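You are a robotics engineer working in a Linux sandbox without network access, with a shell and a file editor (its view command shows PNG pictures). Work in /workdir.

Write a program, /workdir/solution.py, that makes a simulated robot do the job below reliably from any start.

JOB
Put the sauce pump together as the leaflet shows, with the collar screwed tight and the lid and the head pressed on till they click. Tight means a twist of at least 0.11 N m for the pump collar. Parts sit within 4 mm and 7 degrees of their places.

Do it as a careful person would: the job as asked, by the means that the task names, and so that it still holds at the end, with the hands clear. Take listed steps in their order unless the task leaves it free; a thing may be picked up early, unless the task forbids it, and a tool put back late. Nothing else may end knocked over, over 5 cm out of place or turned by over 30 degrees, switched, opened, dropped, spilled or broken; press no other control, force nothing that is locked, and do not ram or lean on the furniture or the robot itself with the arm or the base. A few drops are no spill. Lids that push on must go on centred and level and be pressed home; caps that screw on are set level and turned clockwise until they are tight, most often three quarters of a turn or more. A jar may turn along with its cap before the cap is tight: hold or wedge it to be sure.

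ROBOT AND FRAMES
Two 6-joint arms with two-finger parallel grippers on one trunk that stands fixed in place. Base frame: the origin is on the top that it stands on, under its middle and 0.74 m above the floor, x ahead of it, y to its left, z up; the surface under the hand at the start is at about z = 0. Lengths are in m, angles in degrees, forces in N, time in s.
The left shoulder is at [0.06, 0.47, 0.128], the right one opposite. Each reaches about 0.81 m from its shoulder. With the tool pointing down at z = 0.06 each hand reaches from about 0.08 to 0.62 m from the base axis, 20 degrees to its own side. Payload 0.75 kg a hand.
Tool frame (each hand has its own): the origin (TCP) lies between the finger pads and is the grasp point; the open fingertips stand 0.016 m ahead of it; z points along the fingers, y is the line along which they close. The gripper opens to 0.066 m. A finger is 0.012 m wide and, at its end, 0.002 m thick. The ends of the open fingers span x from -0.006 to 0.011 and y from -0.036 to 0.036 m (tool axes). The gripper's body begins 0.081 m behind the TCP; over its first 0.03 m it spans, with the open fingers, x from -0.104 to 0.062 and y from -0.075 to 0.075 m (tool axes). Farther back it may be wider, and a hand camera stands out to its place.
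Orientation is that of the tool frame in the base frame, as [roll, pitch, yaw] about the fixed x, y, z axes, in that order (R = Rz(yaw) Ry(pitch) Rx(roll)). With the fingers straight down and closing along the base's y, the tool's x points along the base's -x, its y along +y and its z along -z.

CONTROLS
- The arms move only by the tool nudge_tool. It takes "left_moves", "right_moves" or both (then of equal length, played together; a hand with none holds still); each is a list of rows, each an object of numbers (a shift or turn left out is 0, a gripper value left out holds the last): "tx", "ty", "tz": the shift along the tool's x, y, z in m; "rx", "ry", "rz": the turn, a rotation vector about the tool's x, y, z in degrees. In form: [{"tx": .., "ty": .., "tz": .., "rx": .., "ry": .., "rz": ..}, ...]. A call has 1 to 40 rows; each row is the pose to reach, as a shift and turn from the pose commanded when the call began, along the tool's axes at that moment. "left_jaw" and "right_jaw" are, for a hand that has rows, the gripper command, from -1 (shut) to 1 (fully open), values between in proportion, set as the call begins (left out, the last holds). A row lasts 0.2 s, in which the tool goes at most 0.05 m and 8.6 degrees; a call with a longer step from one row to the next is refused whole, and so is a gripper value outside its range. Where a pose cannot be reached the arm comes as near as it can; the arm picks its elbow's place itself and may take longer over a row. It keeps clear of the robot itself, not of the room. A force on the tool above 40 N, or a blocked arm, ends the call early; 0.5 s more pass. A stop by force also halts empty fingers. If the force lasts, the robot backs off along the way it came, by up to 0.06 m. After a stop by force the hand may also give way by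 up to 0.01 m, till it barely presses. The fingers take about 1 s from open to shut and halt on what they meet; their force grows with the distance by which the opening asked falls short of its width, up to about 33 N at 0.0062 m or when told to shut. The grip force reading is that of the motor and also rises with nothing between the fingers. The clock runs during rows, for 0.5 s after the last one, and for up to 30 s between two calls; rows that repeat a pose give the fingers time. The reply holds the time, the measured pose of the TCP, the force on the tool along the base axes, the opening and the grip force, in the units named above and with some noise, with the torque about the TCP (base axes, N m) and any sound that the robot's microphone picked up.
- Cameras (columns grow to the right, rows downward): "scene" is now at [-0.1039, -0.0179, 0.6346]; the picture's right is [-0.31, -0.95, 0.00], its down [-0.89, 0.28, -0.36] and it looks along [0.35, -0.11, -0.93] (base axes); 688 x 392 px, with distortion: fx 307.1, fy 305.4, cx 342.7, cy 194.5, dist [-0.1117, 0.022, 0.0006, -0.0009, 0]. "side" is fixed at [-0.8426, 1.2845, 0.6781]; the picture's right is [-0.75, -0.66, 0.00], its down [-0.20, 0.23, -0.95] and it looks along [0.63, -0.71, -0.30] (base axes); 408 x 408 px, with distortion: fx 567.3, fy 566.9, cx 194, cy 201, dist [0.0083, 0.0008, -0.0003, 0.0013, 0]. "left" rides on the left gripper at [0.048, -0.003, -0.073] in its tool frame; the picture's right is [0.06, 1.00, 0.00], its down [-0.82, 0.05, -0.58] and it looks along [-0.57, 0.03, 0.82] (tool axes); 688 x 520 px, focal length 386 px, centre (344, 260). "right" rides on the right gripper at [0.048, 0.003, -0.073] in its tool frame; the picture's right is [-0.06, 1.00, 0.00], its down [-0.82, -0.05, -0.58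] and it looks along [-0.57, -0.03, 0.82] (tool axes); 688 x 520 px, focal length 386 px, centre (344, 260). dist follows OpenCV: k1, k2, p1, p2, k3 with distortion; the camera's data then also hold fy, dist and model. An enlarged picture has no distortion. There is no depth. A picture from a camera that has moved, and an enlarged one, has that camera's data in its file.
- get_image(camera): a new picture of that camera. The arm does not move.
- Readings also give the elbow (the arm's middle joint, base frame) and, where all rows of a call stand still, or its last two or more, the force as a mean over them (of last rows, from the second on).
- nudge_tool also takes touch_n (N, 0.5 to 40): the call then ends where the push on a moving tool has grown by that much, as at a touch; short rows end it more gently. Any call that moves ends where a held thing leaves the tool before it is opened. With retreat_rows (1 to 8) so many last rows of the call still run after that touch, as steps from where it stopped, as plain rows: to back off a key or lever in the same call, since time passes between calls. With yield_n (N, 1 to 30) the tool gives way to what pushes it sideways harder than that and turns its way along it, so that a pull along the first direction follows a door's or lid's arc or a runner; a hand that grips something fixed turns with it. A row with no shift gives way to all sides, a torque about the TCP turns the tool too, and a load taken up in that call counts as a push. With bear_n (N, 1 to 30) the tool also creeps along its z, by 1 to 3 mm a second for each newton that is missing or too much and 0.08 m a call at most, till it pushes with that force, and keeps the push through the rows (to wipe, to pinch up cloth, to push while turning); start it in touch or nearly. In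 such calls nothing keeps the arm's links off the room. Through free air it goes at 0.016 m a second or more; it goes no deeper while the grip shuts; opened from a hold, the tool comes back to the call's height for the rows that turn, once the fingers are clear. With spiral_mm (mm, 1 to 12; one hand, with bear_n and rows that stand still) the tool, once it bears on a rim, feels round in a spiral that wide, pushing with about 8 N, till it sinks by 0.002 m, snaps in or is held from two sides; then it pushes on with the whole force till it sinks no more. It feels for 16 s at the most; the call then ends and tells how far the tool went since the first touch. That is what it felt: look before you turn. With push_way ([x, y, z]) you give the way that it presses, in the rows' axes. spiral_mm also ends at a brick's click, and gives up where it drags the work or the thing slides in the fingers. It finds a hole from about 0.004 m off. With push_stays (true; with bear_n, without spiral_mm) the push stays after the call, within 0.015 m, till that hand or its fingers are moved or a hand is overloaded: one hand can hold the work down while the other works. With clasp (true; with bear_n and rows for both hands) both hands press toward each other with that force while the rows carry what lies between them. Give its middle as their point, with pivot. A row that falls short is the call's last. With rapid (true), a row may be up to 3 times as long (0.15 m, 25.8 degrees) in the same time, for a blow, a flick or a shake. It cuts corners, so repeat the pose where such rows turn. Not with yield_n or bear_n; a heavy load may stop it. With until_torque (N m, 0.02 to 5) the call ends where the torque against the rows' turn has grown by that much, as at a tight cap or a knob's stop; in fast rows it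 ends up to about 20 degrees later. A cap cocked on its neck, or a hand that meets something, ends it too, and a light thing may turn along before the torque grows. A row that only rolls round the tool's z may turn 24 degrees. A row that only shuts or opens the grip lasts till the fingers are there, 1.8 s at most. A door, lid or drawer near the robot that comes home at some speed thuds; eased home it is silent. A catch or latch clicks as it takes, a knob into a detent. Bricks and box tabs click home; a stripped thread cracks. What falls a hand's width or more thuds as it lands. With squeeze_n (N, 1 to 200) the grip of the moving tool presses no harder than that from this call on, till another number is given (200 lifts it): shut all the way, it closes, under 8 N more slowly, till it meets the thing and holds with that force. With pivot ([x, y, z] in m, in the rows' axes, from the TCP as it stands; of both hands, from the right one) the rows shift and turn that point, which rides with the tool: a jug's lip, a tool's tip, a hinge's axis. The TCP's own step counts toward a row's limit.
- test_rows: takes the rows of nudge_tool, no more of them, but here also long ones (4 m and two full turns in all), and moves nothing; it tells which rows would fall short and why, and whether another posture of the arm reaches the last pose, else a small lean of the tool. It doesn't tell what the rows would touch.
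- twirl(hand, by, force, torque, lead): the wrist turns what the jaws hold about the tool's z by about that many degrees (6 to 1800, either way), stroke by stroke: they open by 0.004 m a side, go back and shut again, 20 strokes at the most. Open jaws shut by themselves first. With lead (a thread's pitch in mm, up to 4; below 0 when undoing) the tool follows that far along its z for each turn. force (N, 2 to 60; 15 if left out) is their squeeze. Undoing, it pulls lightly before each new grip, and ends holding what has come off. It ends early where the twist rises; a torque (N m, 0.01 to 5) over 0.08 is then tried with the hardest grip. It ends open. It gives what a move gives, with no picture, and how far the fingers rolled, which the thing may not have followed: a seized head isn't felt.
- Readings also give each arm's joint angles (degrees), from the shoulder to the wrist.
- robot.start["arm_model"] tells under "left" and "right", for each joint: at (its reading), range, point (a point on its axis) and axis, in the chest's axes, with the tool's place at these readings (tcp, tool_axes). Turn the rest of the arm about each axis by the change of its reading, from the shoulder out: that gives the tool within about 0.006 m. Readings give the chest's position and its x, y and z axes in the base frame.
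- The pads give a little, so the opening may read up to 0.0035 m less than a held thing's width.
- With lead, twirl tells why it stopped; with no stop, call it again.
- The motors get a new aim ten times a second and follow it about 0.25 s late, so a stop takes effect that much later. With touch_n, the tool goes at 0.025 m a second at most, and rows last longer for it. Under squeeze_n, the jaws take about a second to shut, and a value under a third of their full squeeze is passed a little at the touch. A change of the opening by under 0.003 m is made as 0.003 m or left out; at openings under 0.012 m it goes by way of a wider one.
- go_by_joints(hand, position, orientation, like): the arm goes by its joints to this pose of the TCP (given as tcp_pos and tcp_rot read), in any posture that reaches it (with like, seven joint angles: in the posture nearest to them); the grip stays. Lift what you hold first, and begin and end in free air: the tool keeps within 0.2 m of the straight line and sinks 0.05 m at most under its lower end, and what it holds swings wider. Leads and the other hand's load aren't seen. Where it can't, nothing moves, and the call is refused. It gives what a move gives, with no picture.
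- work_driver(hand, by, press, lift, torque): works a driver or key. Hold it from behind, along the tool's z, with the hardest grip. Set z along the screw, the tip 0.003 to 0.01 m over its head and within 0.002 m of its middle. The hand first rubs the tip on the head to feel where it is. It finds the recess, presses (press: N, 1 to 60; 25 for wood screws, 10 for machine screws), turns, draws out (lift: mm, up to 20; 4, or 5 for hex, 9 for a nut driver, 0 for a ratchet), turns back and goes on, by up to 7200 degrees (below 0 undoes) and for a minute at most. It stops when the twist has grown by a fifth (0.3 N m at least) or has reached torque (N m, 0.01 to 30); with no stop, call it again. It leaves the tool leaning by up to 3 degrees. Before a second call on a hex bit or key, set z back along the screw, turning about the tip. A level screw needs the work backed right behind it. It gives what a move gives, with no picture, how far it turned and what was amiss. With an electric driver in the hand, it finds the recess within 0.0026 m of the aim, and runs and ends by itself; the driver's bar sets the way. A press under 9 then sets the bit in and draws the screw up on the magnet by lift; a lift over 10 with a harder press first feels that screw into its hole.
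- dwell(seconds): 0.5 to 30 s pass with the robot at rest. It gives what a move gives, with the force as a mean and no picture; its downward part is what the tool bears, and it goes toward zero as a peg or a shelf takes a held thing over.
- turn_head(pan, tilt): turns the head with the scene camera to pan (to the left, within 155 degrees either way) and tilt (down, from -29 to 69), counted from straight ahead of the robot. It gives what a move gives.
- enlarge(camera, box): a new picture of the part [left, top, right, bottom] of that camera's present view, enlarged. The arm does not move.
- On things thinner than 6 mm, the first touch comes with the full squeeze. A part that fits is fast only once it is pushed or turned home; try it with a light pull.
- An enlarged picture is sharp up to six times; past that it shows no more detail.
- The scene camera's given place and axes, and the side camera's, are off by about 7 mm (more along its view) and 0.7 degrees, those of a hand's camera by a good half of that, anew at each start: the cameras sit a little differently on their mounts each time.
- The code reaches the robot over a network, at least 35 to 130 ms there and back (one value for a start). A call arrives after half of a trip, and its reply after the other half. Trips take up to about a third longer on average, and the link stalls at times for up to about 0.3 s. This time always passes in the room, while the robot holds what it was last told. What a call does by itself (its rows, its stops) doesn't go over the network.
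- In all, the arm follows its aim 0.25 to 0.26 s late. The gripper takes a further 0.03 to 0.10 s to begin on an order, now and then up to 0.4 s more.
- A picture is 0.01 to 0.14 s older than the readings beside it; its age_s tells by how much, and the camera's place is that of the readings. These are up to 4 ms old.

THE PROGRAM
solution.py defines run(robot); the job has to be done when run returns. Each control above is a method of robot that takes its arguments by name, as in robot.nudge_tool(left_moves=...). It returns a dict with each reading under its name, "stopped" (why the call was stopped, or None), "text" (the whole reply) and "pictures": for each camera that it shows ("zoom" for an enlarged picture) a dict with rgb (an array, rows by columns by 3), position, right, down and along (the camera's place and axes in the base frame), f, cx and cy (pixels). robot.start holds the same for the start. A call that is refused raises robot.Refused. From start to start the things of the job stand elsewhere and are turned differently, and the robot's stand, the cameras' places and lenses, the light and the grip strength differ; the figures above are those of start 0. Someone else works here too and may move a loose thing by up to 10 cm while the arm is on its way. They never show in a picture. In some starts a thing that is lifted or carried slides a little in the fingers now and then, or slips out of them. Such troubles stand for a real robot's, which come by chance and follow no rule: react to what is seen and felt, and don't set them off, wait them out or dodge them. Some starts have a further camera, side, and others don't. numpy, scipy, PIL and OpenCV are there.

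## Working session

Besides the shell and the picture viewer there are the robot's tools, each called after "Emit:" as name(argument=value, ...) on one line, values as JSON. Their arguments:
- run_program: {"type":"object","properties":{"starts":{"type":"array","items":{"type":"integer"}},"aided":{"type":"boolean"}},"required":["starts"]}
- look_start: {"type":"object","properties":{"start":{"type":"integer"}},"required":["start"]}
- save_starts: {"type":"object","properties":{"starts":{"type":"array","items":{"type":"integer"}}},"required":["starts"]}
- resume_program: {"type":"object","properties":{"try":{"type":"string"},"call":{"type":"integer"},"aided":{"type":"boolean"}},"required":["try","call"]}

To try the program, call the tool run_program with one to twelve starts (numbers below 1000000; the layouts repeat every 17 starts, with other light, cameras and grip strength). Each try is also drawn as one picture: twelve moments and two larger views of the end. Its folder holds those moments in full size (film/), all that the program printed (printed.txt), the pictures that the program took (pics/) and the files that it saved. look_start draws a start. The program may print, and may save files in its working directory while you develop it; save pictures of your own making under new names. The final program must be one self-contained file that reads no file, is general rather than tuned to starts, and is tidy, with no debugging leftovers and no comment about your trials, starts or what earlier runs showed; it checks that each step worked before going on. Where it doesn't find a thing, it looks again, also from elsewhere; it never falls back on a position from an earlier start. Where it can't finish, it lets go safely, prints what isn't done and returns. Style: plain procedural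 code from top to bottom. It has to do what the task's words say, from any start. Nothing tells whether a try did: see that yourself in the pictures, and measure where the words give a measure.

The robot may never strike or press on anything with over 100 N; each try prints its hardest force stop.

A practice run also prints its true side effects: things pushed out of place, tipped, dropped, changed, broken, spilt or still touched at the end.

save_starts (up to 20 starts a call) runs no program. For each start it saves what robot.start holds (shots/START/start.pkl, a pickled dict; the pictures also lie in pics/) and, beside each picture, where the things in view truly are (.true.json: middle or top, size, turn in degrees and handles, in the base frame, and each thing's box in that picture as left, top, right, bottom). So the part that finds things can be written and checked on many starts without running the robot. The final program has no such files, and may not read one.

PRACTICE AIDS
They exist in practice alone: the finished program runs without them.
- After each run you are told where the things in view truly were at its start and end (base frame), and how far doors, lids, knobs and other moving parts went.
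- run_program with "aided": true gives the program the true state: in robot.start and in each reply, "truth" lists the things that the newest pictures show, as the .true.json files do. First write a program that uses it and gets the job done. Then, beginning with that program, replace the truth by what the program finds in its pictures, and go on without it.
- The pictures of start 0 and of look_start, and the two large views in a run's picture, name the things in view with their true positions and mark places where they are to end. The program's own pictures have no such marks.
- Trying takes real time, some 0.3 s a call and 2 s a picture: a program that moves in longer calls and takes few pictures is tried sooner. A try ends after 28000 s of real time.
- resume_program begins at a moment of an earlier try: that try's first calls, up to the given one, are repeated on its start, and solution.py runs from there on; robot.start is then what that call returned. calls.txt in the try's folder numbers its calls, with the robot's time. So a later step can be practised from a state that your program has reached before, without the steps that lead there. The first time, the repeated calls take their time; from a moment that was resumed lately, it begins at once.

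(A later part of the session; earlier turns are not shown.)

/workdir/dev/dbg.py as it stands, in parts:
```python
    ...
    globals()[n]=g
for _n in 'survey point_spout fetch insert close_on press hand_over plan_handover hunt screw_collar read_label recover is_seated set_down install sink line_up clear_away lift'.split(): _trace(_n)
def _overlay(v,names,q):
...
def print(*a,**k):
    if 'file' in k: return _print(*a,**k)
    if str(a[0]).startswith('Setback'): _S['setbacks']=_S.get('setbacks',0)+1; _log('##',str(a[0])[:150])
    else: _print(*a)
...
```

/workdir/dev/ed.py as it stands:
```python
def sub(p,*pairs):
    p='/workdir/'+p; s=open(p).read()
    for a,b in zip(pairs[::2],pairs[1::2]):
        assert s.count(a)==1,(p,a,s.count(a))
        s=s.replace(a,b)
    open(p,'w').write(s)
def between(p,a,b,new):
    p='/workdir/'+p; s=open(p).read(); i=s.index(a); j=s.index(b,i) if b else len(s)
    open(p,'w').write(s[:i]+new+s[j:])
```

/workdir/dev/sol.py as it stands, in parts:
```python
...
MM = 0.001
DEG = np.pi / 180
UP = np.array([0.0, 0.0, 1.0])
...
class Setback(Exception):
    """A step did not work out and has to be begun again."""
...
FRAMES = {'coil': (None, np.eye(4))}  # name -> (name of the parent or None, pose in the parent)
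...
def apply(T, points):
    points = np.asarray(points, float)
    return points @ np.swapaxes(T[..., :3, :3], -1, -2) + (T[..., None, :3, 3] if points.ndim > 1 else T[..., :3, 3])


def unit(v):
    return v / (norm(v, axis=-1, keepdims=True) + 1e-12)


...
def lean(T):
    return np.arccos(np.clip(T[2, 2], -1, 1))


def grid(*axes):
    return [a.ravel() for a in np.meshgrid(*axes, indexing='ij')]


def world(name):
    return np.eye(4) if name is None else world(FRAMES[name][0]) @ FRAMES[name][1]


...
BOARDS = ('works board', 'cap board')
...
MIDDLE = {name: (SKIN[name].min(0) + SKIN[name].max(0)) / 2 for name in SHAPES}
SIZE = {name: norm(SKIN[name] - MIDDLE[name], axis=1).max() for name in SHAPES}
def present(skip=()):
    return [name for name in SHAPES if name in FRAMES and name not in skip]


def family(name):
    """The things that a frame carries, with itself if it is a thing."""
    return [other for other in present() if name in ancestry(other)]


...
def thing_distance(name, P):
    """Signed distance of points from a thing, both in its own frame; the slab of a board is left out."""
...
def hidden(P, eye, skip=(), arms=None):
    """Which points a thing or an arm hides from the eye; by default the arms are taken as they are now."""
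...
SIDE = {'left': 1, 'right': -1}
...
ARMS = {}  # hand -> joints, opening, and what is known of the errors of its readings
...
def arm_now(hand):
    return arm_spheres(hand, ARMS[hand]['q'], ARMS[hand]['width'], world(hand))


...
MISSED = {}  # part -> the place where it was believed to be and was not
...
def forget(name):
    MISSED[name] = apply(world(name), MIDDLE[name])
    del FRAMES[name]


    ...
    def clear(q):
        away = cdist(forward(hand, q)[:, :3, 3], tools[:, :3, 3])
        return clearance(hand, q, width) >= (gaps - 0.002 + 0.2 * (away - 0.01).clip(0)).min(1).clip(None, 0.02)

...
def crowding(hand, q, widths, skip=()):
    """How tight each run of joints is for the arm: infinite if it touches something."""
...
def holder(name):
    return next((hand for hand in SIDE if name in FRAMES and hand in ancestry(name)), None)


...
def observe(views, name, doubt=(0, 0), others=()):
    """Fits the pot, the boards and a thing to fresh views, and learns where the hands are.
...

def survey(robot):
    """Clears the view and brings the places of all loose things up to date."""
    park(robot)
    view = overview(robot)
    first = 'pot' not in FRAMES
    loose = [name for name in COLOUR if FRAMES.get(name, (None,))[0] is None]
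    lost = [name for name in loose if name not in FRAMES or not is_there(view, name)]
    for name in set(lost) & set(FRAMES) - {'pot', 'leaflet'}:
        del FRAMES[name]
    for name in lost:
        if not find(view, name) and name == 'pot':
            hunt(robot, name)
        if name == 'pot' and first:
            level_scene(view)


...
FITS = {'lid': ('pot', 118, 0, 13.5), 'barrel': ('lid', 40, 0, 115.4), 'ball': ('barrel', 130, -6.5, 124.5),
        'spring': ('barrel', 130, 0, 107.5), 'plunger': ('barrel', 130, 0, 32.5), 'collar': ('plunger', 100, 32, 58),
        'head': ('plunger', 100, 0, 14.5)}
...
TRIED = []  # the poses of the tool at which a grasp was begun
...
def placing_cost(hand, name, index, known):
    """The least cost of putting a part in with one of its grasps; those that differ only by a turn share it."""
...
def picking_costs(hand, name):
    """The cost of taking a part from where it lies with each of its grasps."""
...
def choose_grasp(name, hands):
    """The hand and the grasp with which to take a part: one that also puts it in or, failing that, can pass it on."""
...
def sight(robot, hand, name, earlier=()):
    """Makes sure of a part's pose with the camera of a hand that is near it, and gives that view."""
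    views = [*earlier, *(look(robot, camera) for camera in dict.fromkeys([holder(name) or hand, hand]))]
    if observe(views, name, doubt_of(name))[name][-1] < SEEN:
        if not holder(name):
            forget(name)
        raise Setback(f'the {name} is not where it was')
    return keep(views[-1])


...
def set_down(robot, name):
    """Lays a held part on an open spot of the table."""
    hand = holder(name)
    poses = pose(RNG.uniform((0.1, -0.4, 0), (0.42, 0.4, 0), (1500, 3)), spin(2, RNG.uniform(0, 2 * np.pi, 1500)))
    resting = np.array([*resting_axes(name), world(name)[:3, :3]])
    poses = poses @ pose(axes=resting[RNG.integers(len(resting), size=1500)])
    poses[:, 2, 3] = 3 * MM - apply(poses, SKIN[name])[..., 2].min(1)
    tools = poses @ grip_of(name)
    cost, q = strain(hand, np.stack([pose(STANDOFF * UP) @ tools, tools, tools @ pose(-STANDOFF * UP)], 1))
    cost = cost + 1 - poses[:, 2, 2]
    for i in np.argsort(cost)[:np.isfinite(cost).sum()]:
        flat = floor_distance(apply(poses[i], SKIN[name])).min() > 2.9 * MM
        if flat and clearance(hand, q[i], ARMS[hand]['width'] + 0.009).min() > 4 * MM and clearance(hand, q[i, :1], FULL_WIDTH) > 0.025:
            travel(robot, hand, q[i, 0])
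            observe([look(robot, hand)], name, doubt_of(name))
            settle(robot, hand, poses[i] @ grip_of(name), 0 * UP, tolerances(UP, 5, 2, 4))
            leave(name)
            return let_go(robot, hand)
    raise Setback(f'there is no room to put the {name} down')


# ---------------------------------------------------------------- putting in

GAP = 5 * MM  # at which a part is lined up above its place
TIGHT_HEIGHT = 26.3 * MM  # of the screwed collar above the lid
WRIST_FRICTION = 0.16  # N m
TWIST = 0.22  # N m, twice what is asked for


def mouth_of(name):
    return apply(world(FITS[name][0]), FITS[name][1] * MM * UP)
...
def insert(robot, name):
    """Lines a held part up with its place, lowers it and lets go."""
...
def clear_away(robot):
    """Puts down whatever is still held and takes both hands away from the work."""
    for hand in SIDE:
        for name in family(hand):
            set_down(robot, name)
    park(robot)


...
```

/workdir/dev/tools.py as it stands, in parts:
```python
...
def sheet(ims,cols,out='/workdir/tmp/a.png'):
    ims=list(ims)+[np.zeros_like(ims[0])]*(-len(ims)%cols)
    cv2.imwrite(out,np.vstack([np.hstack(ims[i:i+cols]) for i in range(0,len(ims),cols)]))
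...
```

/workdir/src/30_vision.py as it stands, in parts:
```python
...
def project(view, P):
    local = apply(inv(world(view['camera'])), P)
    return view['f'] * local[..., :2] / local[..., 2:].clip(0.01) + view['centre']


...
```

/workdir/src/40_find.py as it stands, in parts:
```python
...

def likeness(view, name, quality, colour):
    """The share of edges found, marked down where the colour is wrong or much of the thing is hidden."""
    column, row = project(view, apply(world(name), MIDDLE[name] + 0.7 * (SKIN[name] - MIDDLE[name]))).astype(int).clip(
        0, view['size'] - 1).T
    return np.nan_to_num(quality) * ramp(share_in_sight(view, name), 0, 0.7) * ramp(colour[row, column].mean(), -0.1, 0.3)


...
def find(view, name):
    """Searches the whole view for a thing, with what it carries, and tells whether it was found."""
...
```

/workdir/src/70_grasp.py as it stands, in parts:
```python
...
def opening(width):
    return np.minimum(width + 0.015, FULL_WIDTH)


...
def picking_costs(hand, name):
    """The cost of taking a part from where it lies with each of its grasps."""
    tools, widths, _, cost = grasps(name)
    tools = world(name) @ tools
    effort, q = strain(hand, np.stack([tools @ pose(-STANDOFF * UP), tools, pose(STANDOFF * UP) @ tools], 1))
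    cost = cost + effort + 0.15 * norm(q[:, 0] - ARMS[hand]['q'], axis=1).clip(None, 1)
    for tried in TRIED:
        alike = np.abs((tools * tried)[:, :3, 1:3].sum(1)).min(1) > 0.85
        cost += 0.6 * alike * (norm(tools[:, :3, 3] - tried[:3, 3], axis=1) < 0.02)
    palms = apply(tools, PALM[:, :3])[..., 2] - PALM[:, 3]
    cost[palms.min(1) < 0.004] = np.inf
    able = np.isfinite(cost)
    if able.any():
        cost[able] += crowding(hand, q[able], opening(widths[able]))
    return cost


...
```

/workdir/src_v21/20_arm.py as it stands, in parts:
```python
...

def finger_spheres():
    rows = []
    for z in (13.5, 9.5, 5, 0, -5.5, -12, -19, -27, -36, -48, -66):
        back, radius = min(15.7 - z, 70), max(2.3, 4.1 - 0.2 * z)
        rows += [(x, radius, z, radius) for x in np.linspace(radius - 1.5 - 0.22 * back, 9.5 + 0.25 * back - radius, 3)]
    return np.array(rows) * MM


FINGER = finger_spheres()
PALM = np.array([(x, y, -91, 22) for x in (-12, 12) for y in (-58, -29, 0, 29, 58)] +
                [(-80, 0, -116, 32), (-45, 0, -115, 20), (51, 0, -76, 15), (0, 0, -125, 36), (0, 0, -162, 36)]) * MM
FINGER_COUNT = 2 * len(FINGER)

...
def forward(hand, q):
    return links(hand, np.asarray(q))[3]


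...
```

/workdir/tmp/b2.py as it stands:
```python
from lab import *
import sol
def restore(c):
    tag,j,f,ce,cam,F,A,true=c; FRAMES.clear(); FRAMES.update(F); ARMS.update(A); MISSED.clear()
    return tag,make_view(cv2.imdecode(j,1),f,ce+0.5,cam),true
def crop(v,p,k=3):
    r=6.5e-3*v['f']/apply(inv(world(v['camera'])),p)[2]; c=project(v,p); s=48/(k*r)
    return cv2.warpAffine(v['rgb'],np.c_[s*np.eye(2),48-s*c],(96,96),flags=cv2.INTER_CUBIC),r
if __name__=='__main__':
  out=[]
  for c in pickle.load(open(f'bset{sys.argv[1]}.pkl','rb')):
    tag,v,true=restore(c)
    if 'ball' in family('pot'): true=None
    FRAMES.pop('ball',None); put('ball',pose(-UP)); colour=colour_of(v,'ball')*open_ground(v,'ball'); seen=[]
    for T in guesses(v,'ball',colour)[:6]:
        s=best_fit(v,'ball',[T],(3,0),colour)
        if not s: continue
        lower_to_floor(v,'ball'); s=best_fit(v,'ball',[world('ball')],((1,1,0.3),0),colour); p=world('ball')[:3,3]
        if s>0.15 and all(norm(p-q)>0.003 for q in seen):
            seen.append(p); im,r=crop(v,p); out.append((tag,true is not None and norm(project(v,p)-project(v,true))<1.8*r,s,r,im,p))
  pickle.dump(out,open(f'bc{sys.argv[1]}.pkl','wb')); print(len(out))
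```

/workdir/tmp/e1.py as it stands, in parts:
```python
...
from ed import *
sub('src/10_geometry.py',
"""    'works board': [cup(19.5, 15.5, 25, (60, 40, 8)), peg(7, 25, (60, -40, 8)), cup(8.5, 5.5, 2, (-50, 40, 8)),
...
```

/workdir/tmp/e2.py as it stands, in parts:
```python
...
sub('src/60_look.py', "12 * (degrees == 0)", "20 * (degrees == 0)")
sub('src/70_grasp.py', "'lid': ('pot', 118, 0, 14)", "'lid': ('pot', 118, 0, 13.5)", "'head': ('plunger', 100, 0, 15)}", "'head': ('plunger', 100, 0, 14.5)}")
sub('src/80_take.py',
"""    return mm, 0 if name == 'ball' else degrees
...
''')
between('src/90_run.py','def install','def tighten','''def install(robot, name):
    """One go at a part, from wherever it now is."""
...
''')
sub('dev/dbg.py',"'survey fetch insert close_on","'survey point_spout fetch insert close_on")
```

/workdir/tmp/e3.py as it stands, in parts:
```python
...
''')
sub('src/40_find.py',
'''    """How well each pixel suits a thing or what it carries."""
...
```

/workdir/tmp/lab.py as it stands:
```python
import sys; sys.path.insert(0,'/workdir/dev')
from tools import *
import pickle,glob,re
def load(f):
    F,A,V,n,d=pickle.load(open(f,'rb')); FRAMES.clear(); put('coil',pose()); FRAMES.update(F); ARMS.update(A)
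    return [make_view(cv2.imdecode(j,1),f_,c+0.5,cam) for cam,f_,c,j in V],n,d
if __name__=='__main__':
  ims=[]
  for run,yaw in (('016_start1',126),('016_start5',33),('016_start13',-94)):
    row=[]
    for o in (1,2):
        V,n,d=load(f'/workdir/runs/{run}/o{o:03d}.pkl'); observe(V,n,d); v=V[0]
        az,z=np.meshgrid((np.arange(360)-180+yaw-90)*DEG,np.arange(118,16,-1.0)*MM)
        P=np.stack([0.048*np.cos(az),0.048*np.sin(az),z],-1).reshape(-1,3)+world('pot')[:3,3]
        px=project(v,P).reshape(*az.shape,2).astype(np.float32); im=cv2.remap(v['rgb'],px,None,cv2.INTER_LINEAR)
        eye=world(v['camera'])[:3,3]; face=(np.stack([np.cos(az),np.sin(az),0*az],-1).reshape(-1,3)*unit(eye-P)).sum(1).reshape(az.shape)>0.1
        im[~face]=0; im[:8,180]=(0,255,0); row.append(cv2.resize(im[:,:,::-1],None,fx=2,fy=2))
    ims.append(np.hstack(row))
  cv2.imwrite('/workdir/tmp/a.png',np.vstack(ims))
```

```bash
cd /workdir/tmp && sed -n 153,168p ../runs/023_start35/log.txt | cut -c1-190; cat > t3.py <<'EOF'
from lab import *
for n in (29,30):
    V,name,d=load(f'/workdir/runs/023_start35/o{n:03d}.pkl'); observe(V,name,*d)
    c,r=arm_now('right'); print(ARMS['right']['width'],ARMS['right']['q']/DEG)
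    for o in ('plunger','spring'):
        g=thing_distance(o,apply(inv(world(o)),c))-r
        for i in np.argsort(g)[:3]: print(o,i,g[i]*1000,apply(inv(world('right')),c[i])*1000,r[i]*1000)
        print(' top in tool',apply(inv(world('right')),apply(world(o),0.1*UP if o=='plunger' else 0.075*UP))*1000, 'lean',lean(world(o))/DEG, world(o)[:3,3]*1000)
EOF
python3 t3.py
```

```text
 293/ 304 c202   fetch ball
 300/ 311 c203    drive right n2 push 0 want [ -52.1  120.2 -228.4] short [ 1.7 -2.6  1.7] F [1.3, 2.0, 3.4] w 37.4 q [ 66.   9. 117. -19.  79. 149.]
 300/ 312 c204    obs 29 ball [62] pot [0] | ball [ 0.8 -0.1  0.4] 0.0 | right [ 0.6 -0.1  1.6] 1.0 err [-0.7 -0.5 -0.4]
 300/ 312 c204    close_on right ball 1876
 303/ 314 c205     jaws {'right_jaw': -0.15} 0.0472 0.0284
 304/ 314 c206     settle right [ 3.2 -7.1 -5.9] 1.8 -> [ 1.1 -0.2 -0.2] 0.2 in 1
 306/ 316 c207        truth plunger [0.195, -0.286, 0.059] yaw -80.0 tilt 6
 306/ 316 c207     settle right [  5.8 -17.6 -31.4] 0.2 -> [ 1.2 -0.6 -0.6] 0.5 in 1
 306/ 317 c208     obs 30 ball [62 64] pot [0 0] | ball [-0.2  0.6  0.5] 0.0 | right [-1.  -0.1 -0.6] 0.2 err [-0.9  0.1  0. ]
 314/ 326 c213        truth plunger [0.196, -0.285, 0.059] yaw -81.0 tilt 4
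 315/ 327 c214        truth plunger [0.195, -0.282, 0.058] yaw -81.0 tilt 2
 318/ 330 c216     settle right [2.  0.1 0.4] 0.5 -> [-2.9  0.8  0.2] 1.1 in 8
 320/ 332 c217        truth plunger [0.196, -0.281, 0.058] yaw -81.0 tilt 0
 320/ 332 c217     jaws {'right_jaw': -1.0, 'squeeze_n': 12} 0.0472 0.0115
 320/ 332 c217    lift ball
 322/ 334 c218     settle right [ 0.   0.  46.4] 0.0 -> [2.2 1.5 3.9] 0.3 in 1
0.0374 [ 65.44   8.74 116.96 -17.2   78.67 147.09]
plunger 33 18.488687516670346 [  0.32 -21.    13.5 ] 2.3
plunger 36 19.3440434628202 [ -0.56 -21.     9.5 ] 2.3
plunger 39 19.477260018641925 [ -0.75 -21.8    5.  ] 3.1
 top in tool [-41.1  -42.19 -24.34] lean 0.38885696173101886 [ 194.7  -283.86    8.05]
spring 0 27.562940166008328 [ 0.32 21.   13.5 ] 2.3
spring 3 28.6006004058187 [-0.56 21.    9.5 ] 2.3
spring 6 29.468510280113748 [-0.75 21.8   5.  ] 3.1
 top in tool [-47.73  30.73   5.58] lean 1.0983680174909989 [ 271.79 -285.31    8.15]
0.0284 [ 63.86  10.71 123.95 -20.5   69.7  150.45]
plunger 57 4.841221086570046 [ -1.57 -25.5  -36.  ] 11.3
plunger 48 4.980373039283255 [ -1.09 -20.7  -12.  ] 6.500000000000001
plunger 54 5.1125291863392786 [ -1.39 -23.7  -27.  ] 9.5
 top in tool [-40.16 -39.71 -69.89] lean 0.38885696173101886 [ 194.7  -283.86    8.05]
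spring 0 9.665702959004864 [ 0.32 16.5  13.5 ] 2.3
spring 3 10.423813211020406 [-0.56 16.5   9.5 ] 2.3
spring 6 10.48420044873118 [-0.75 17.3   5.  ] 3.1
 top in tool [-45.02  32.5  -37.97] lean 1.0983680174909989 [ 271.79 -285.31    8.15]
```

```bash
cd /workdir/tmp && cat > t4.py <<'EOF'
from lab import *
out=[]
for run in sorted(glob.glob('/workdir/runs/02[1-3]_*')):
  for f in sorted(glob.glob(run+'/o*.pkl')):
    F,A,V,n,d=pickle.load(open(f,'rb'))
    if d is None: continue
    FRAMES.clear(); FRAMES.update(F); ARMS.update(A)
    for k,(cam,f_,c,j) in enumerate(V):
        if cam.startswith('earlier'): continue
        size=np.array([688,392 if cam.startswith('scene') else 520]); v=dict(camera=cam,f=f_,centre=c)
        for h in SIDE:
            if cam.startswith(h): continue
            P=apply(world(h),np.array([(0,0,0.01),(-0.05,0.05,-0.09),(-0.05,-0.05,-0.09),(0.03,0,-0.1)])); px=project(v,P)
            if (px>0).all() and (px<size).all() and apply(inv(world(cam)),P)[:,2].min()>0.05:
                e=apply(inv(world(h)),world(cam)[:3,3])-(0,0,-0.06); out.append((f_/norm(e)/1000,unit(e),f,k,h))
pickle.dump(out,open('gv.pkl','wb')); print(len(out))
ims=[]
for want in ((0,1,0),(0,-1,0),(-1,0,0),(-0.5,0.3,0.8),(-0.7,-0.7,0),(0,0,1)):
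    s,e,f,k,h=max(out,key=lambda o:min(o[0],2.5)*0.1+o[1]@unit(np.array(want,float))); print(want,s,e,f[-22:])
    V,n,d=load(f); observe(V,n,*d); v=V[k]; im=(255*(v['rgb'][:,:,::-1]/255.)**0.55).astype(np.uint8).copy()
    c,r=arm_now(h); z=apply(inv(world(v['camera'])),c)[:,2]; m=np.zeros(im.shape[:2],np.uint8)
    for p,rr,zz in list(zip(project(v,c),r,z))[:-10]: cv2.circle(m,tuple(int(a) for a in p),int(rr*v['f']/zz),1,-1)
    cv2.drawContours(im,cv2.findContours(m,cv2.RETR_LIST,cv2.CHAIN_APPROX_NONE)[0],-1,(0,255,0),1)
    o=np.zeros((520,688,3),np.uint8); o[:im.shape[0]]=im; ims.append(o)
sheet(ims,3,'/workdir/tmp/cat.jpg')
EOF
python3 t4.py
```

```text
311
(0, 1, 0) 2.7646158825833864 [0.78 0.61 0.17] ns/021_start8/o054.pkl
(0, -1, 0) 0.6186430324699336 [-0.38 -0.89  0.25] s/021_start15/o082.pkl
(-1, 0, 0) 2.5577145073473635 [-1.   -0.08 -0.02] s/023_start43/o062.pkl
(-0.5, 0.3, 0.8) 1.860362791595714 [-0.26  0.1   0.96] ns/021_start3/o081.pkl
(-0.7, -0.7, 0) 2.8131831932667017 [-0.96 -0.29  0.06] s/023_start35/o101.pkl
(0, 0, 1) 2.283670203351455 [-0.14  0.03  0.99] ns/021_start3/o082.pkl
```

View /workdir/tmp/cat.jpg

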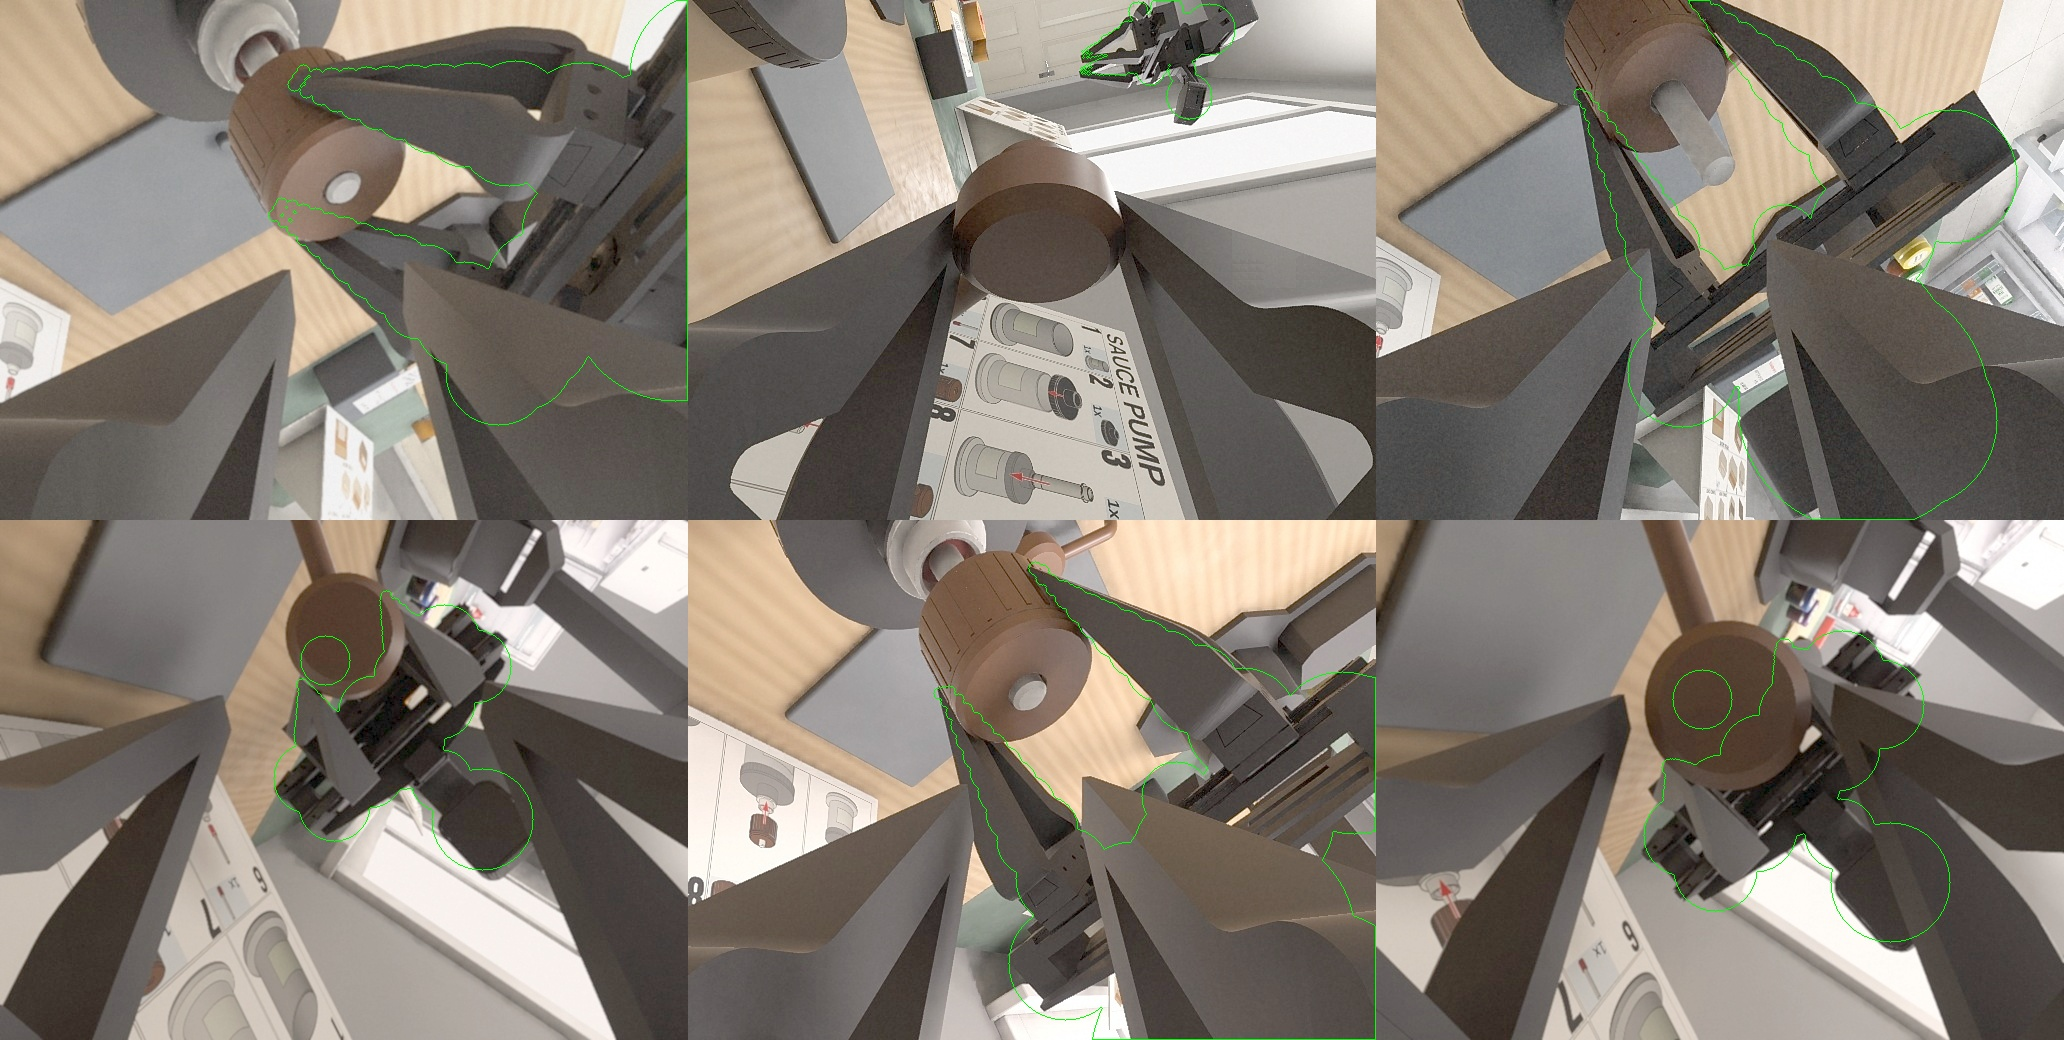

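```bash
cd /workdir/tmp && cat > t5.py <<'EOF'
from lab import *
out=pickle.load(open('gv.pkl','rb')); ims=[]
L=[np.array([(-0.8,2,15.7),(-24,29,-50),(-24,29,-75)])*MM,np.array([(9.3,2,15.7),(19.5,11.84,-25),(28,29,-50),(28,29,-75)])*MM]
def draw(v,h):
    im=(255*(v['rgb'][:,:,::-1]/255.)**0.5).astype(np.uint8).copy()
    for l,c in zip(L,((0,255,0),(0,0,255))):
        for s in (1,-1):
            P=(l+[0,ARMS[h]['width']/2,0])*[1,s,1]; P=np.vstack([np.linspace(a,b,8) for a,b in zip(P,P[1:])])
            for p in project(v,apply(world(h),P)): cv2.circle(im,tuple(int(a) for a in p),2,c,-1)
    o=np.zeros((520,688,3),np.uint8); o[:im.shape[0]]=im; return o
for want in ((0,1,0),(1,-0.3,0),(-0.5,0.3,0.8),(-0.7,-0.7,0),(-0.7,0.7,0)):
    s,e,f,k,h=max(out,key=lambda o:min(o[0],2.5)*0.15+o[1]@unit(np.array(want,float))); print(want,s,e,f[-22:])
    V,n,d=load(f); observe(V,n,*d); ims.append(draw(V[k],h))
V,n,d=load('/workdir/runs/023_start35/o030.pkl'); ims.append(draw(V[1],'right'))
sheet(ims,3,'/workdir/tmp/cat.jpg')
EOF
python3 t5.py
```

```text
(0, 1, 0) 2.7646158825833864 [0.78 0.61 0.17] ns/021_start8/o054.pkl
(1, -0.3, 0) 2.1622447556764484 [ 0.99 -0.12  0.06] s/022_start27/o012.pkl
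(-0.5, 0.3, 0.8) 2.283670203351455 [-0.14  0.03  0.99] ns/021_start3/o082.pkl
(-0.7, -0.7, 0) 2.8131831932667017 [-0.96 -0.29  0.06] s/023_start35/o101.pkl
(-0.7, 0.7, 0) 3.009429824404621 [-0.88  0.24 -0.41] ns/021_start2/o035.pkl
```

View /workdir/tmp/cat.jpg

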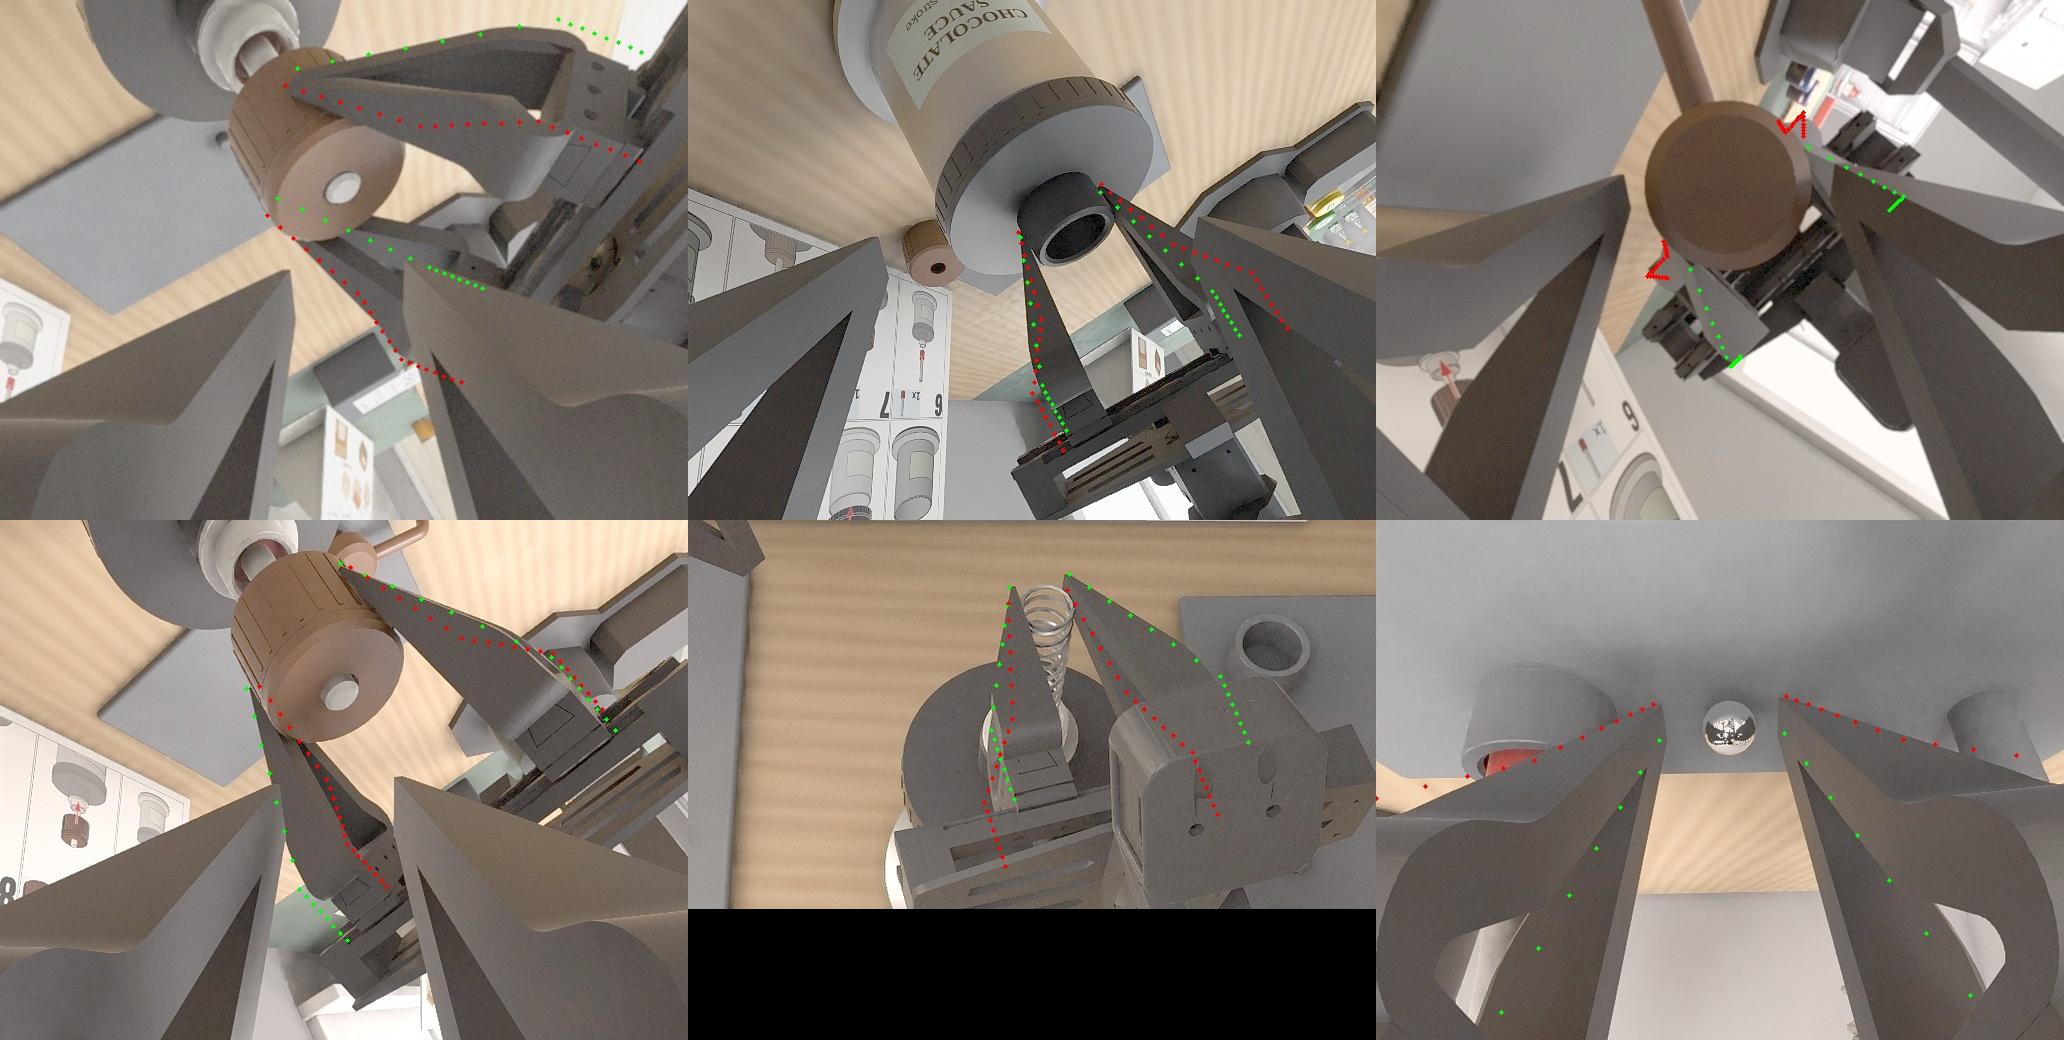

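```bash
cd /workdir && cat > tmp/e4.py <<'EOF'
import sys; sys.path.insert(0,'dev')
from ed import *
between('src/20_arm.py','def finger_spheres','PALM =','''def finger_spheres():
    """Spheres that fill a finger, which widens from its tip, and the ridge along its outer side."""
    rows = []
    for z in (13.5, 9.5, 5, 0, -5.5, -12, -19, -27, -36, -48, -66):
        back, radius = min(15.7 - z, 70), max(2.3, 4.1 - 0.2 * z)
        rows += [(x, radius, z, radius) for x in np.linspace(radius - 1.5 - 0.22 * back, 9.5 + 0.25 * back - radius, 3)]
    rows += [(-0.3 * back, 1 + 0.36 * back, 15.7 - back, 1 + 0.09 * back) for back in (20, 26, 33, 41, 50, 60, 70)]
    return np.array(rows) * MM


FINGER = finger_spheres()
''')
sub('src/40_find.py',
'''def likeness(view, name, quality, colour):
    """The share of edges found, marked down where the colour is wrong or much of the thing is hidden."""
''','''def gleam(view):
    """How much brighter than all around it the ball is, which mirrors the ceiling."""
    place = world('ball')[:3, 3]
    spot = np.c_[tuple(grid(*[np.linspace(-2, 2, 41)] * 2))]
    pixels = project(view, place) + spot * SIZE['ball'] * view['f'] / apply(inv(world(view['camera'])), place)[2]
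    column, row = pixels.round().astype(int).clip(0, view['size'] - 1).T
    blue, distance = view['rgb'][row, column, 2] + 10.0, norm(spot, axis=1)
    return np.percentile(blue[distance < 0.9], 95) / np.percentile(blue[(distance > 1.3) & (distance < 2)], 99.5)


def likeness(view, name, quality, colour):
    """The share of edges found, marked down where the colour is wrong or much of the thing is hidden."""
    if name == 'ball':
        quality *= np.clip(gleam(view), 0.5, 1.7) / 1.2 - 0.3
''')
sub('src/70_grasp.py',
"""        cost[able] += crowding(hand, q[able], opening(widths[able]))
    return cost
""","""        eyes = (forward(hand, q[able, :2]) @ FRAMES[hand + ' camera'][1])[..., :3, 3].reshape(-1, 3)
        blocked = hidden(eyes, apply(world(name), MIDDLE[name]), (hand, name, *BOARDS)).reshape(-1, 2).any(1)
        cost[able] += crowding(hand, q[able], opening(widths[able])) + 1.5 * blocked
    return cost
""")
EOF
python3 tmp/e4.py && python3 build.py && cd tmp && cat > b5.py <<'EOF'
from b2 import *
_b=sol.best_fit; SC=[0]
def bf(*a):
    SC[0]=_b(*a); return SC[0]
sol.best_fit=bf
T=[];F=[]
for k in sys.argv[1:]:
  for c in pickle.load(open(f'bset{k}.pkl','rb')):
    tag,v,true=restore(c)
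    if 'ball' in family('pot'): true=None
    FRAMES.pop('ball',None); sol.LIKE_ENOUGH=sol.LIKE_FROM_NEAR=0.12
    if find(v,'ball'):
        p=world('ball')[:3,3]; im,r=crop(v,p); ok=true is not None and norm(project(v,p)-project(v,true))<2.5*r
        (T if ok else F).append((round(SC[0],2),round(r),'S'*('scene' in tag)))
print('true',' '.join('%.2f/%d%s'%t for t in sorted(T))); print('false',' '.join('%.2f/%d%s'%t for t in sorted(F)[::-1][:25]))
EOF
(timeout 575 python3 b5.py 0 2 > a.txt & timeout 575 python3 b5.py 1 > b.txt; wait) 2>&1 | tail -5; cat a.txt b.txt
```

```text
true 0.16/5 0.28/4 0.33/8S 0.34/4 0.34/5 0.35/5 0.36/5 0.40/8S 0.41/5 0.43/5 0.44/5 0.44/8S 0.45/8S 0.46/5 0.47/9S 0.49/20 0.50/8S 0.50/8S 0.51/8S 0.52/10 0.53/5 0.53/7S 0.53/8S 0.54/9S 0.55/18 0.55/19 0.56/7S 0.56/8S 0.56/8S 0.56/8S 0.56/19 0.57/9S 0.59/21 0.60/19 0.60/19 0.60/20 0.62/8S 0.62/19 0.63/19 0.64/19 0.64/19 0.65/8S 0.66/19 0.67/20 0.67/20 0.68/8S 0.68/20 0.68/20 0.69/20 0.69/20 0.72/18 0.75/19
false 0.38/4 0.35/5 0.34/4 0.34/4 0.21/3 0.20/4 0.17/6 0.16/9 0.16/6 0.16/5 0.16/4 0.15/6 0.15/5 0.15/5 0.15/4 0.15/4 0.14/10 0.14/7 0.14/4 0.14/4 0.13/9 0.13/7 0.13/7 0.13/6 0.13/5
true 0.21/6 0.45/19 0.46/5 0.47/19 0.48/5 0.48/10 0.48/19 0.49/19 0.49/19 0.50/5 0.50/10 0.51/19 0.54/20 0.56/19 0.56/19 0.56/19 0.56/19 0.57/9 0.57/9 0.57/19 0.58/5 0.59/20 0.60/19 0.61/5 0.61/5 0.61/19 0.62/11 0.62/19 0.68/20 0.69/19 0.69/20 0.72/20
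false 0.19/5 0.19/4 0.18/7 0.18/5 0.18/4 0.17/6 0.17/6 0.16/6 0.16/4 0.15/9 0.15/5 0.15/4 0.15/4 0.15/4 0.14/9 0.14/7 0.14/6 0.14/5 0.14/5 0.14/5 0.14/4 0.14/4 0.13/19 0.13/7 0.13/6
```

```bash
cd /workdir/tmp && sed -n '/install ball/,/FAULT down ball/p' ../runs/022_start18/log.txt | grep -v "settle\|jaws" | cut -c1-170 | head -24; cat > g1.py <<'EOF'
from lab import *
import sol,time
for run in sorted(glob.glob('/workdir/runs/02[1-3]_*'))[int(sys.argv[1])::2]:
    row=[]; done=set()
    for c,name in re.findall(r' c(\d+) +fetch (\w+)',open(run+'/log.txt').read()):
        f=f'{run}/s{int(c):04d}.pkl'
        if name in done: continue
        try: F,A,L,C=pickle.load(open(f,'rb'))
        except Exception: continue
        done.add(name); FRAMES.clear(); FRAMES.update(F); ARMS.update(A); TRIED.clear()
        pc={h:picking_costs(h,name) for h in SIDE}
        try:
            h,i=choose_grasp(name,SIDE); row.append('%s %s %d %.1f+%.1f'%(name[:3],h[0],sum(np.isfinite(c).sum() for c in pc.values()),pc[h][i],placing_cost(h,name,i,{})))
        except Setback: row.append(name.upper()+' NONE %d'%sum(np.isfinite(c).sum() for c in pc.values()))
    print(run[-11:],' | '.join(row),flush=True)
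EOF
(timeout 575 python3 g1.py 0 > a.txt & timeout 575 python3 g1.py 1 > b.txt; wait) 2>&1 | tail -5; cat a.txt b.txt
```

```text
 278/ 320 c206  install ball
 278/ 320 c206   survey
 286/ 322 c207    drive left n1 push 0 want [ 59.8 284.8  39.9] short [-0.8  0.6 -2.4] F [5.3, -2.6, 4.7] w 47.9 q [-25. -22. 100.   0. 100.   0.]
 289/ 323 c208    drive right n1 push 0 want [  71.2 -251.    56.1] short [0.6 0.9 3.4] F [-0.7, -0.2, -6.1] w 36.7 q [ 25. -22. 100.   0. 100.   0.]
 289/ 329 c217   fetch ball
 298/ 332 c218    drive right n2 push 0 want [ -37.9   86.7 -217.6] short [-2.2 -1.7 -0.5] F [1.4, 0.2, 3.8] w 36.7 q [  37.   -3.  127.   13.   66. -134.]
 298/ 334 c219    obs 30 ball [33] pot [0] | ball [-9.8 -2.4  0.5] 0.0 | right [ 1.1 -0.4 -0.9] 1.4 err [-12.6  -3.9  -0. ]
 298/ 334 c219  ## Setback: no grasp of the ball is within reach
 298/ 334 c219  recover
 305/ 336 c222  install ball
 305/ 336 c222   survey
 311/ 338 c223    drive right n1 push 0 want [ 25.  -83.3 180.6] short [-0.2  0.9 -0.7] F [-0.3, 0.2, -5.4] w 45.6 q [ 25. -22. 100.   0. 100.   0.]
 311/ 345 c232    find ball True 0.50 [ 231.2 -283.7   14.3] lean 0 true [0.238, -0.274, 0.015] 0
 311/ 345 c232   fetch ball
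 321/ 348 c233    drive right n2 push 0 want [ -36.8   87.7 -221.9] short [-2.5 -0.4 -0.5] F [2.4, 0.2, 4.2] w 45.6 q [  37.   -3.  127.   13.   66. -134.]
 321/ 350 c234    obs 31 ball [31] pot [0] | ball [-2.8  0.5  0.5] 0.0 | right [-1.2 -0.7 -0.7] 1.0 err [-5.6 -1.2 -0.2]
 329/ 353 c235    drive right n2 push 0 want [ -3.5  45.6 -18. ] short [ 2.1 -0.5  1.4] F [-4.4, -8.1, 1.5] w 45.6 q [ 59.  27.  99. -11.  98. -13.]
 329/ 354 c236    obs 32 ball [55] pot [0] | ball [ 3.  -0.1 -0.2] 0.0 | right [-0.4  0.9  0.5] 0.6 err [-2.7 -1.2 -0.4]
 336/ 358 c237    drive right n2 push 0 want [  4.8 -46.2  19.3] short [-2.1 -1.1 -3.6] F [0.8, 2.2, 3.5] w 45.6 q [  37.   -3.  127.   13.   66. -134.]
 336/ 359 c238    obs 33 ball [34] pot [0] | ball [-0.8 -0.  -0. ] 0.0 | right [-0.8 -1.  -0.4] 1.0 err [-3.4 -1.2 -0.4]
 336/ 360 c238    close_on right ball 1104
 342/ 364 c242     obs 34 ball [38 28] pot [0 0] | ball [-2.5  0.9 -4.3] 0.0 | right [-0.6  0.4  0.1] 0.4 err [-5.9 -0.3 -4.7]
 342/ 364 c242  ## Setback: the ball is not where it was
 342/ 364 c242  recover
/021_start0 lid l 1237 1.5+0.3 | bar r 825 2.0+0.6 | bal r 77 2.7+0.7 | spr r 250 1.8+3.7 | plu r 1988 0.9+0.3 | col r 1347 1.1+0.5 | hea l 1081 3.4+inf
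021_start12 lid l 1151 1.3+0.4 | bar r 772 2.0+0.6 | bal r 47 2.5+0.8 | spr r 1951 1.4+3.5 | plu r 1957 0.9+0.3 | col l 1332 1.1+0.4 | hea l 1150 1.5+0.4
021_start15 lid l 1311 1.3+0.4 | bar r 704 2.0+0.6 | bal r 39 2.5+0.8 | spr r 2168 1.3+3.5 | plu r 1598 0.9+0.3 | col l 917 1.1+0.4 | hea l 1130 3.4+inf
/021_start2 lid l 1328 1.3+0.5 | bar r 733 2.0+0.6 | bal r 230 2.3+0.8 | spr r 369 1.7+3.5 | plu r 1900 0.9+0.3 | col l 701 1.2+0.4 | hea r 193 3.2+0.8
/021_start4 lid l 1109 1.3+0.3 | bar r 259 1.5+2.3 | bal r 10 3.0+0.7 | spr r 61 2.0+3.3 | plu r 1952 0.9+0.3 | col l 1440 1.1+0.4 | hea l 878 1.7+0.5
/021_start7 lid l 1155 1.3+0.3 | bar r 381 2.0+0.7 | bal r 96 2.4+0.8 | spr r 234 2.0+3.3 | plu r 1247 0.9+0.3 | col l 707 1.1+0.4 | hea r 646 1.4+0.4
022_start18 lid l 1219 1.3+0.4 | bar r 843 2.0+0.6 | bal r 5 3.2+0.9 | spr r 2482 1.3+3.5 | plu r 1654 0.9+0.3 | col l 1530 1.1+0.4 | hea l 926 1.5+0.4
022_start26 lid l 1298 1.3+0.5 | bar r 387 1.9+0.7 | bal r 122 2.4+0.8 | spr r 1737 1.3+3.5 | plu r 1840 0.9+0.3 | col l 1520 1.1+0.4 | hea l 1166 1.6+0.4
023_start30 lid l 1259 1.3+0.2 | bar r 877 2.0+0.6 | bal r 205 2.3+0.8 | spr r 1652 1.3+3.5 | plu r 1335 0.9+0.3 | col l 1275 1.1+0.4 | hea l 584 1.5+0.4
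023_start39 lid l 1249 1.3+0.5 | bar r 782 2.0+0.6 | bal r 9 3.1+0.7 | spr r 2161 1.4+3.5 | plu r 2088 0.9+0.3 | col l 1422 1.1+0.4 | hea l 1044 1.7+0.3
021_start11 lid l 1207 1.4+0.3 | bar r 853 2.0+0.7 | bal r 143 2.6+0.7 | spr r 224 1.6+3.7 | plu r 1931 0.9+0.3 | col l 1455 1.1+0.4 | hea l 1102 3.4+inf
021_start14 lid l 1307 1.5+0.3 | bar r 736 2.1+0.6 | bal r 122 2.6+0.8 | spr r 245 2.1+3.3 | plu r 1812 0.9+0.3 | col l 1432 1.1+0.4 | hea l 1160 1.5+0.4
021_start16 lid l 1268 1.6+0.3 | bar r 618 2.0+0.6 | bal r 80 2.4+0.8 | spr r 390 1.9+3.5 | plu r 2272 0.9+0.3 | col l 1276 1.1+0.5 | hea l 541 1.7+0.4
/021_start3 lid l 1192 1.3+0.5 | bar l 130 2.0+0.7 | bal r 56 2.4+0.8 | spr r 161 1.9+3.8 | plu r 1900 0.9+0.3 | col l 1530 1.1+0.4 | hea l 824 3.3+inf
/021_start6 lid l 1252 1.3+0.3 | bar r 833 2.0+0.6 | bal r 18 3.0+0.8 | spr r 1722 1.3+3.5 | plu r 1837 0.9+0.3 | col l 920 1.1+0.5 | hea l 957 1.5+0.3
/021_start8 lid l 1298 1.3+0.4 | bar r 868 2.0+0.6 | bal r 65 2.6+0.7 | spr r 222 1.7+3.7 | plu r 1917 0.9+0.3 | col l 700 1.1+0.5 | hea l 1247 1.5+0.4
022_start22 lid l 1233 1.3+0.5 | bar r 771 2.0+0.6 | bal r 6 3.0+0.7 | spr r 2213 1.4+3.6 | plu r 2151 0.9+0.3 | col l 1550 1.1+0.4 | hea l 1035 1.7+0.3
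022_start27 lid l 1273 1.5+0.4 | bar r 794 2.0+0.6 | bal r 87 2.3+0.8 | spr r 1965 1.3+3.5 | plu r 1714 0.9+0.3 | col l 799 1.0+0.4 | hea l 179 3.5+inf
023_start35 lid l 1218 1.3+0.3 | bar r 839 2.0+0.6 | bal r 5 3.1+0.9 | spr r 2505 1.3+3.5 | plu r 1860 0.9+0.3 | col l 1499 1.1+0.4 | hea l 939 1.5+0.4
023_start43 lid l 1305 1.5+0.3 | bar r 389 1.9+0.7 | bal r 3 3.2+0.8 | spr r 1649 1.4+3.5 | plu r 1890 0.9+0.3 | col l 1521 1.1+0.4 | hea l 1212 1.6+0.4
```

```bash
cd /workdir && cat > tmp/e5.py <<'EOF'
import sys; sys.path.insert(0,'dev')
from ed import *
sub('src/10_geometry.py',
'''def family(name):''','''def middle_of(name):
    return apply(world(name), MIDDLE[name])


def family(name):''')
import re,glob
for f in glob.glob('src/*.py'):
    s=open(f).read(); t=s.replace('apply(world(name), MIDDLE[name])','middle_of(name)').replace('def middle_of(name):\n    return middle_of(name)','def middle_of(name):\n    return apply(world(name), MIDDLE[name])')
    open(f,'w').write(t)
sub('src/80_take.py',
"    cost = cost + 1 - poses[:, 2, 2]\n",
"    cost = cost - poses[:, 2, 2] + 0.1 / cdist(poses[:, :3, 3], [middle_of(other) for other in present([name])]).min(1)\n",
"""    raise Setback(f'there is no room to put the {name} down')
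""",'''    raise Setback(f'there is no room to put the {name} down')


def make_room(robot, name):
    """If a part is hemmed in, moves the nearest loose one away."""
    gaps = [(thing_distance(other, apply(inv(world(other)), middle_of(name)[None]))[0] - SIZE[name], other)
            for other in present([name]) if other in FITS and not FRAMES[other][0]]
    gap, nearest = min(gaps, default=(np.inf, None))
    if gap < 0.04 and sum(np.isfinite(picking_costs(hand, name)).sum() for hand in SIDE) < 30:
        fetch(robot, nearest)
        set_down(robot, nearest)
''')
sub('src/90_run.py',
'''    survey(robot)
    if name not in family('pot'):
''','''    survey(robot)
    if any(holder(other) for other in FITS if other != name):
        clear_away(robot)
    if name not in family('pot'):
''',
"""        if not holder(name):
            fetch(robot, name)
""","""        if name in MISSED and not holder(name):
            make_room(robot, name)
        if not holder(name):
            fetch(robot, name)
""")
sub('dev/dbg.py',"'survey point_spout","'survey make_room point_spout")
EOF
python3 tmp/e5.py && cat > dev/x7.py <<'EOF'
_DONE=set()
_fetch7=fetch
def fetch(robot,name):
    if name=='ball' and name not in _DONE:
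        _DONE.add(name); forget(name); raise Setback('injected')
    _fetch7(robot,name)
EOF
python3 build.py dbg x7 && grep -n "middle_of" dev/sol.py | cut -c1-150; python3 -c "
import sys; sys.path.insert(0,'dev'); import sol"
```

```text
155:def middle_of(name):
783:    MISSED[name] = middle_of(name)
981:        near = np.nonzero(norm(P - middle_of(name), axis=1) < SIZE[name] + radii + 0.03)[0]
1408:        blocked = hidden(eyes, middle_of(name), (hand, name, *BOARDS)).reshape(-1, 2).any(1)
1586:    cost = cost - poses[:, 2, 2] + 0.1 / cdist(poses[:, :3, 3], [middle_of(other) for other in present([name])]).min(1)
1600:    gaps = [(thing_distance(other, apply(inv(world(other)), middle_of(name)[None]))[0] - SIZE[name], other)
```

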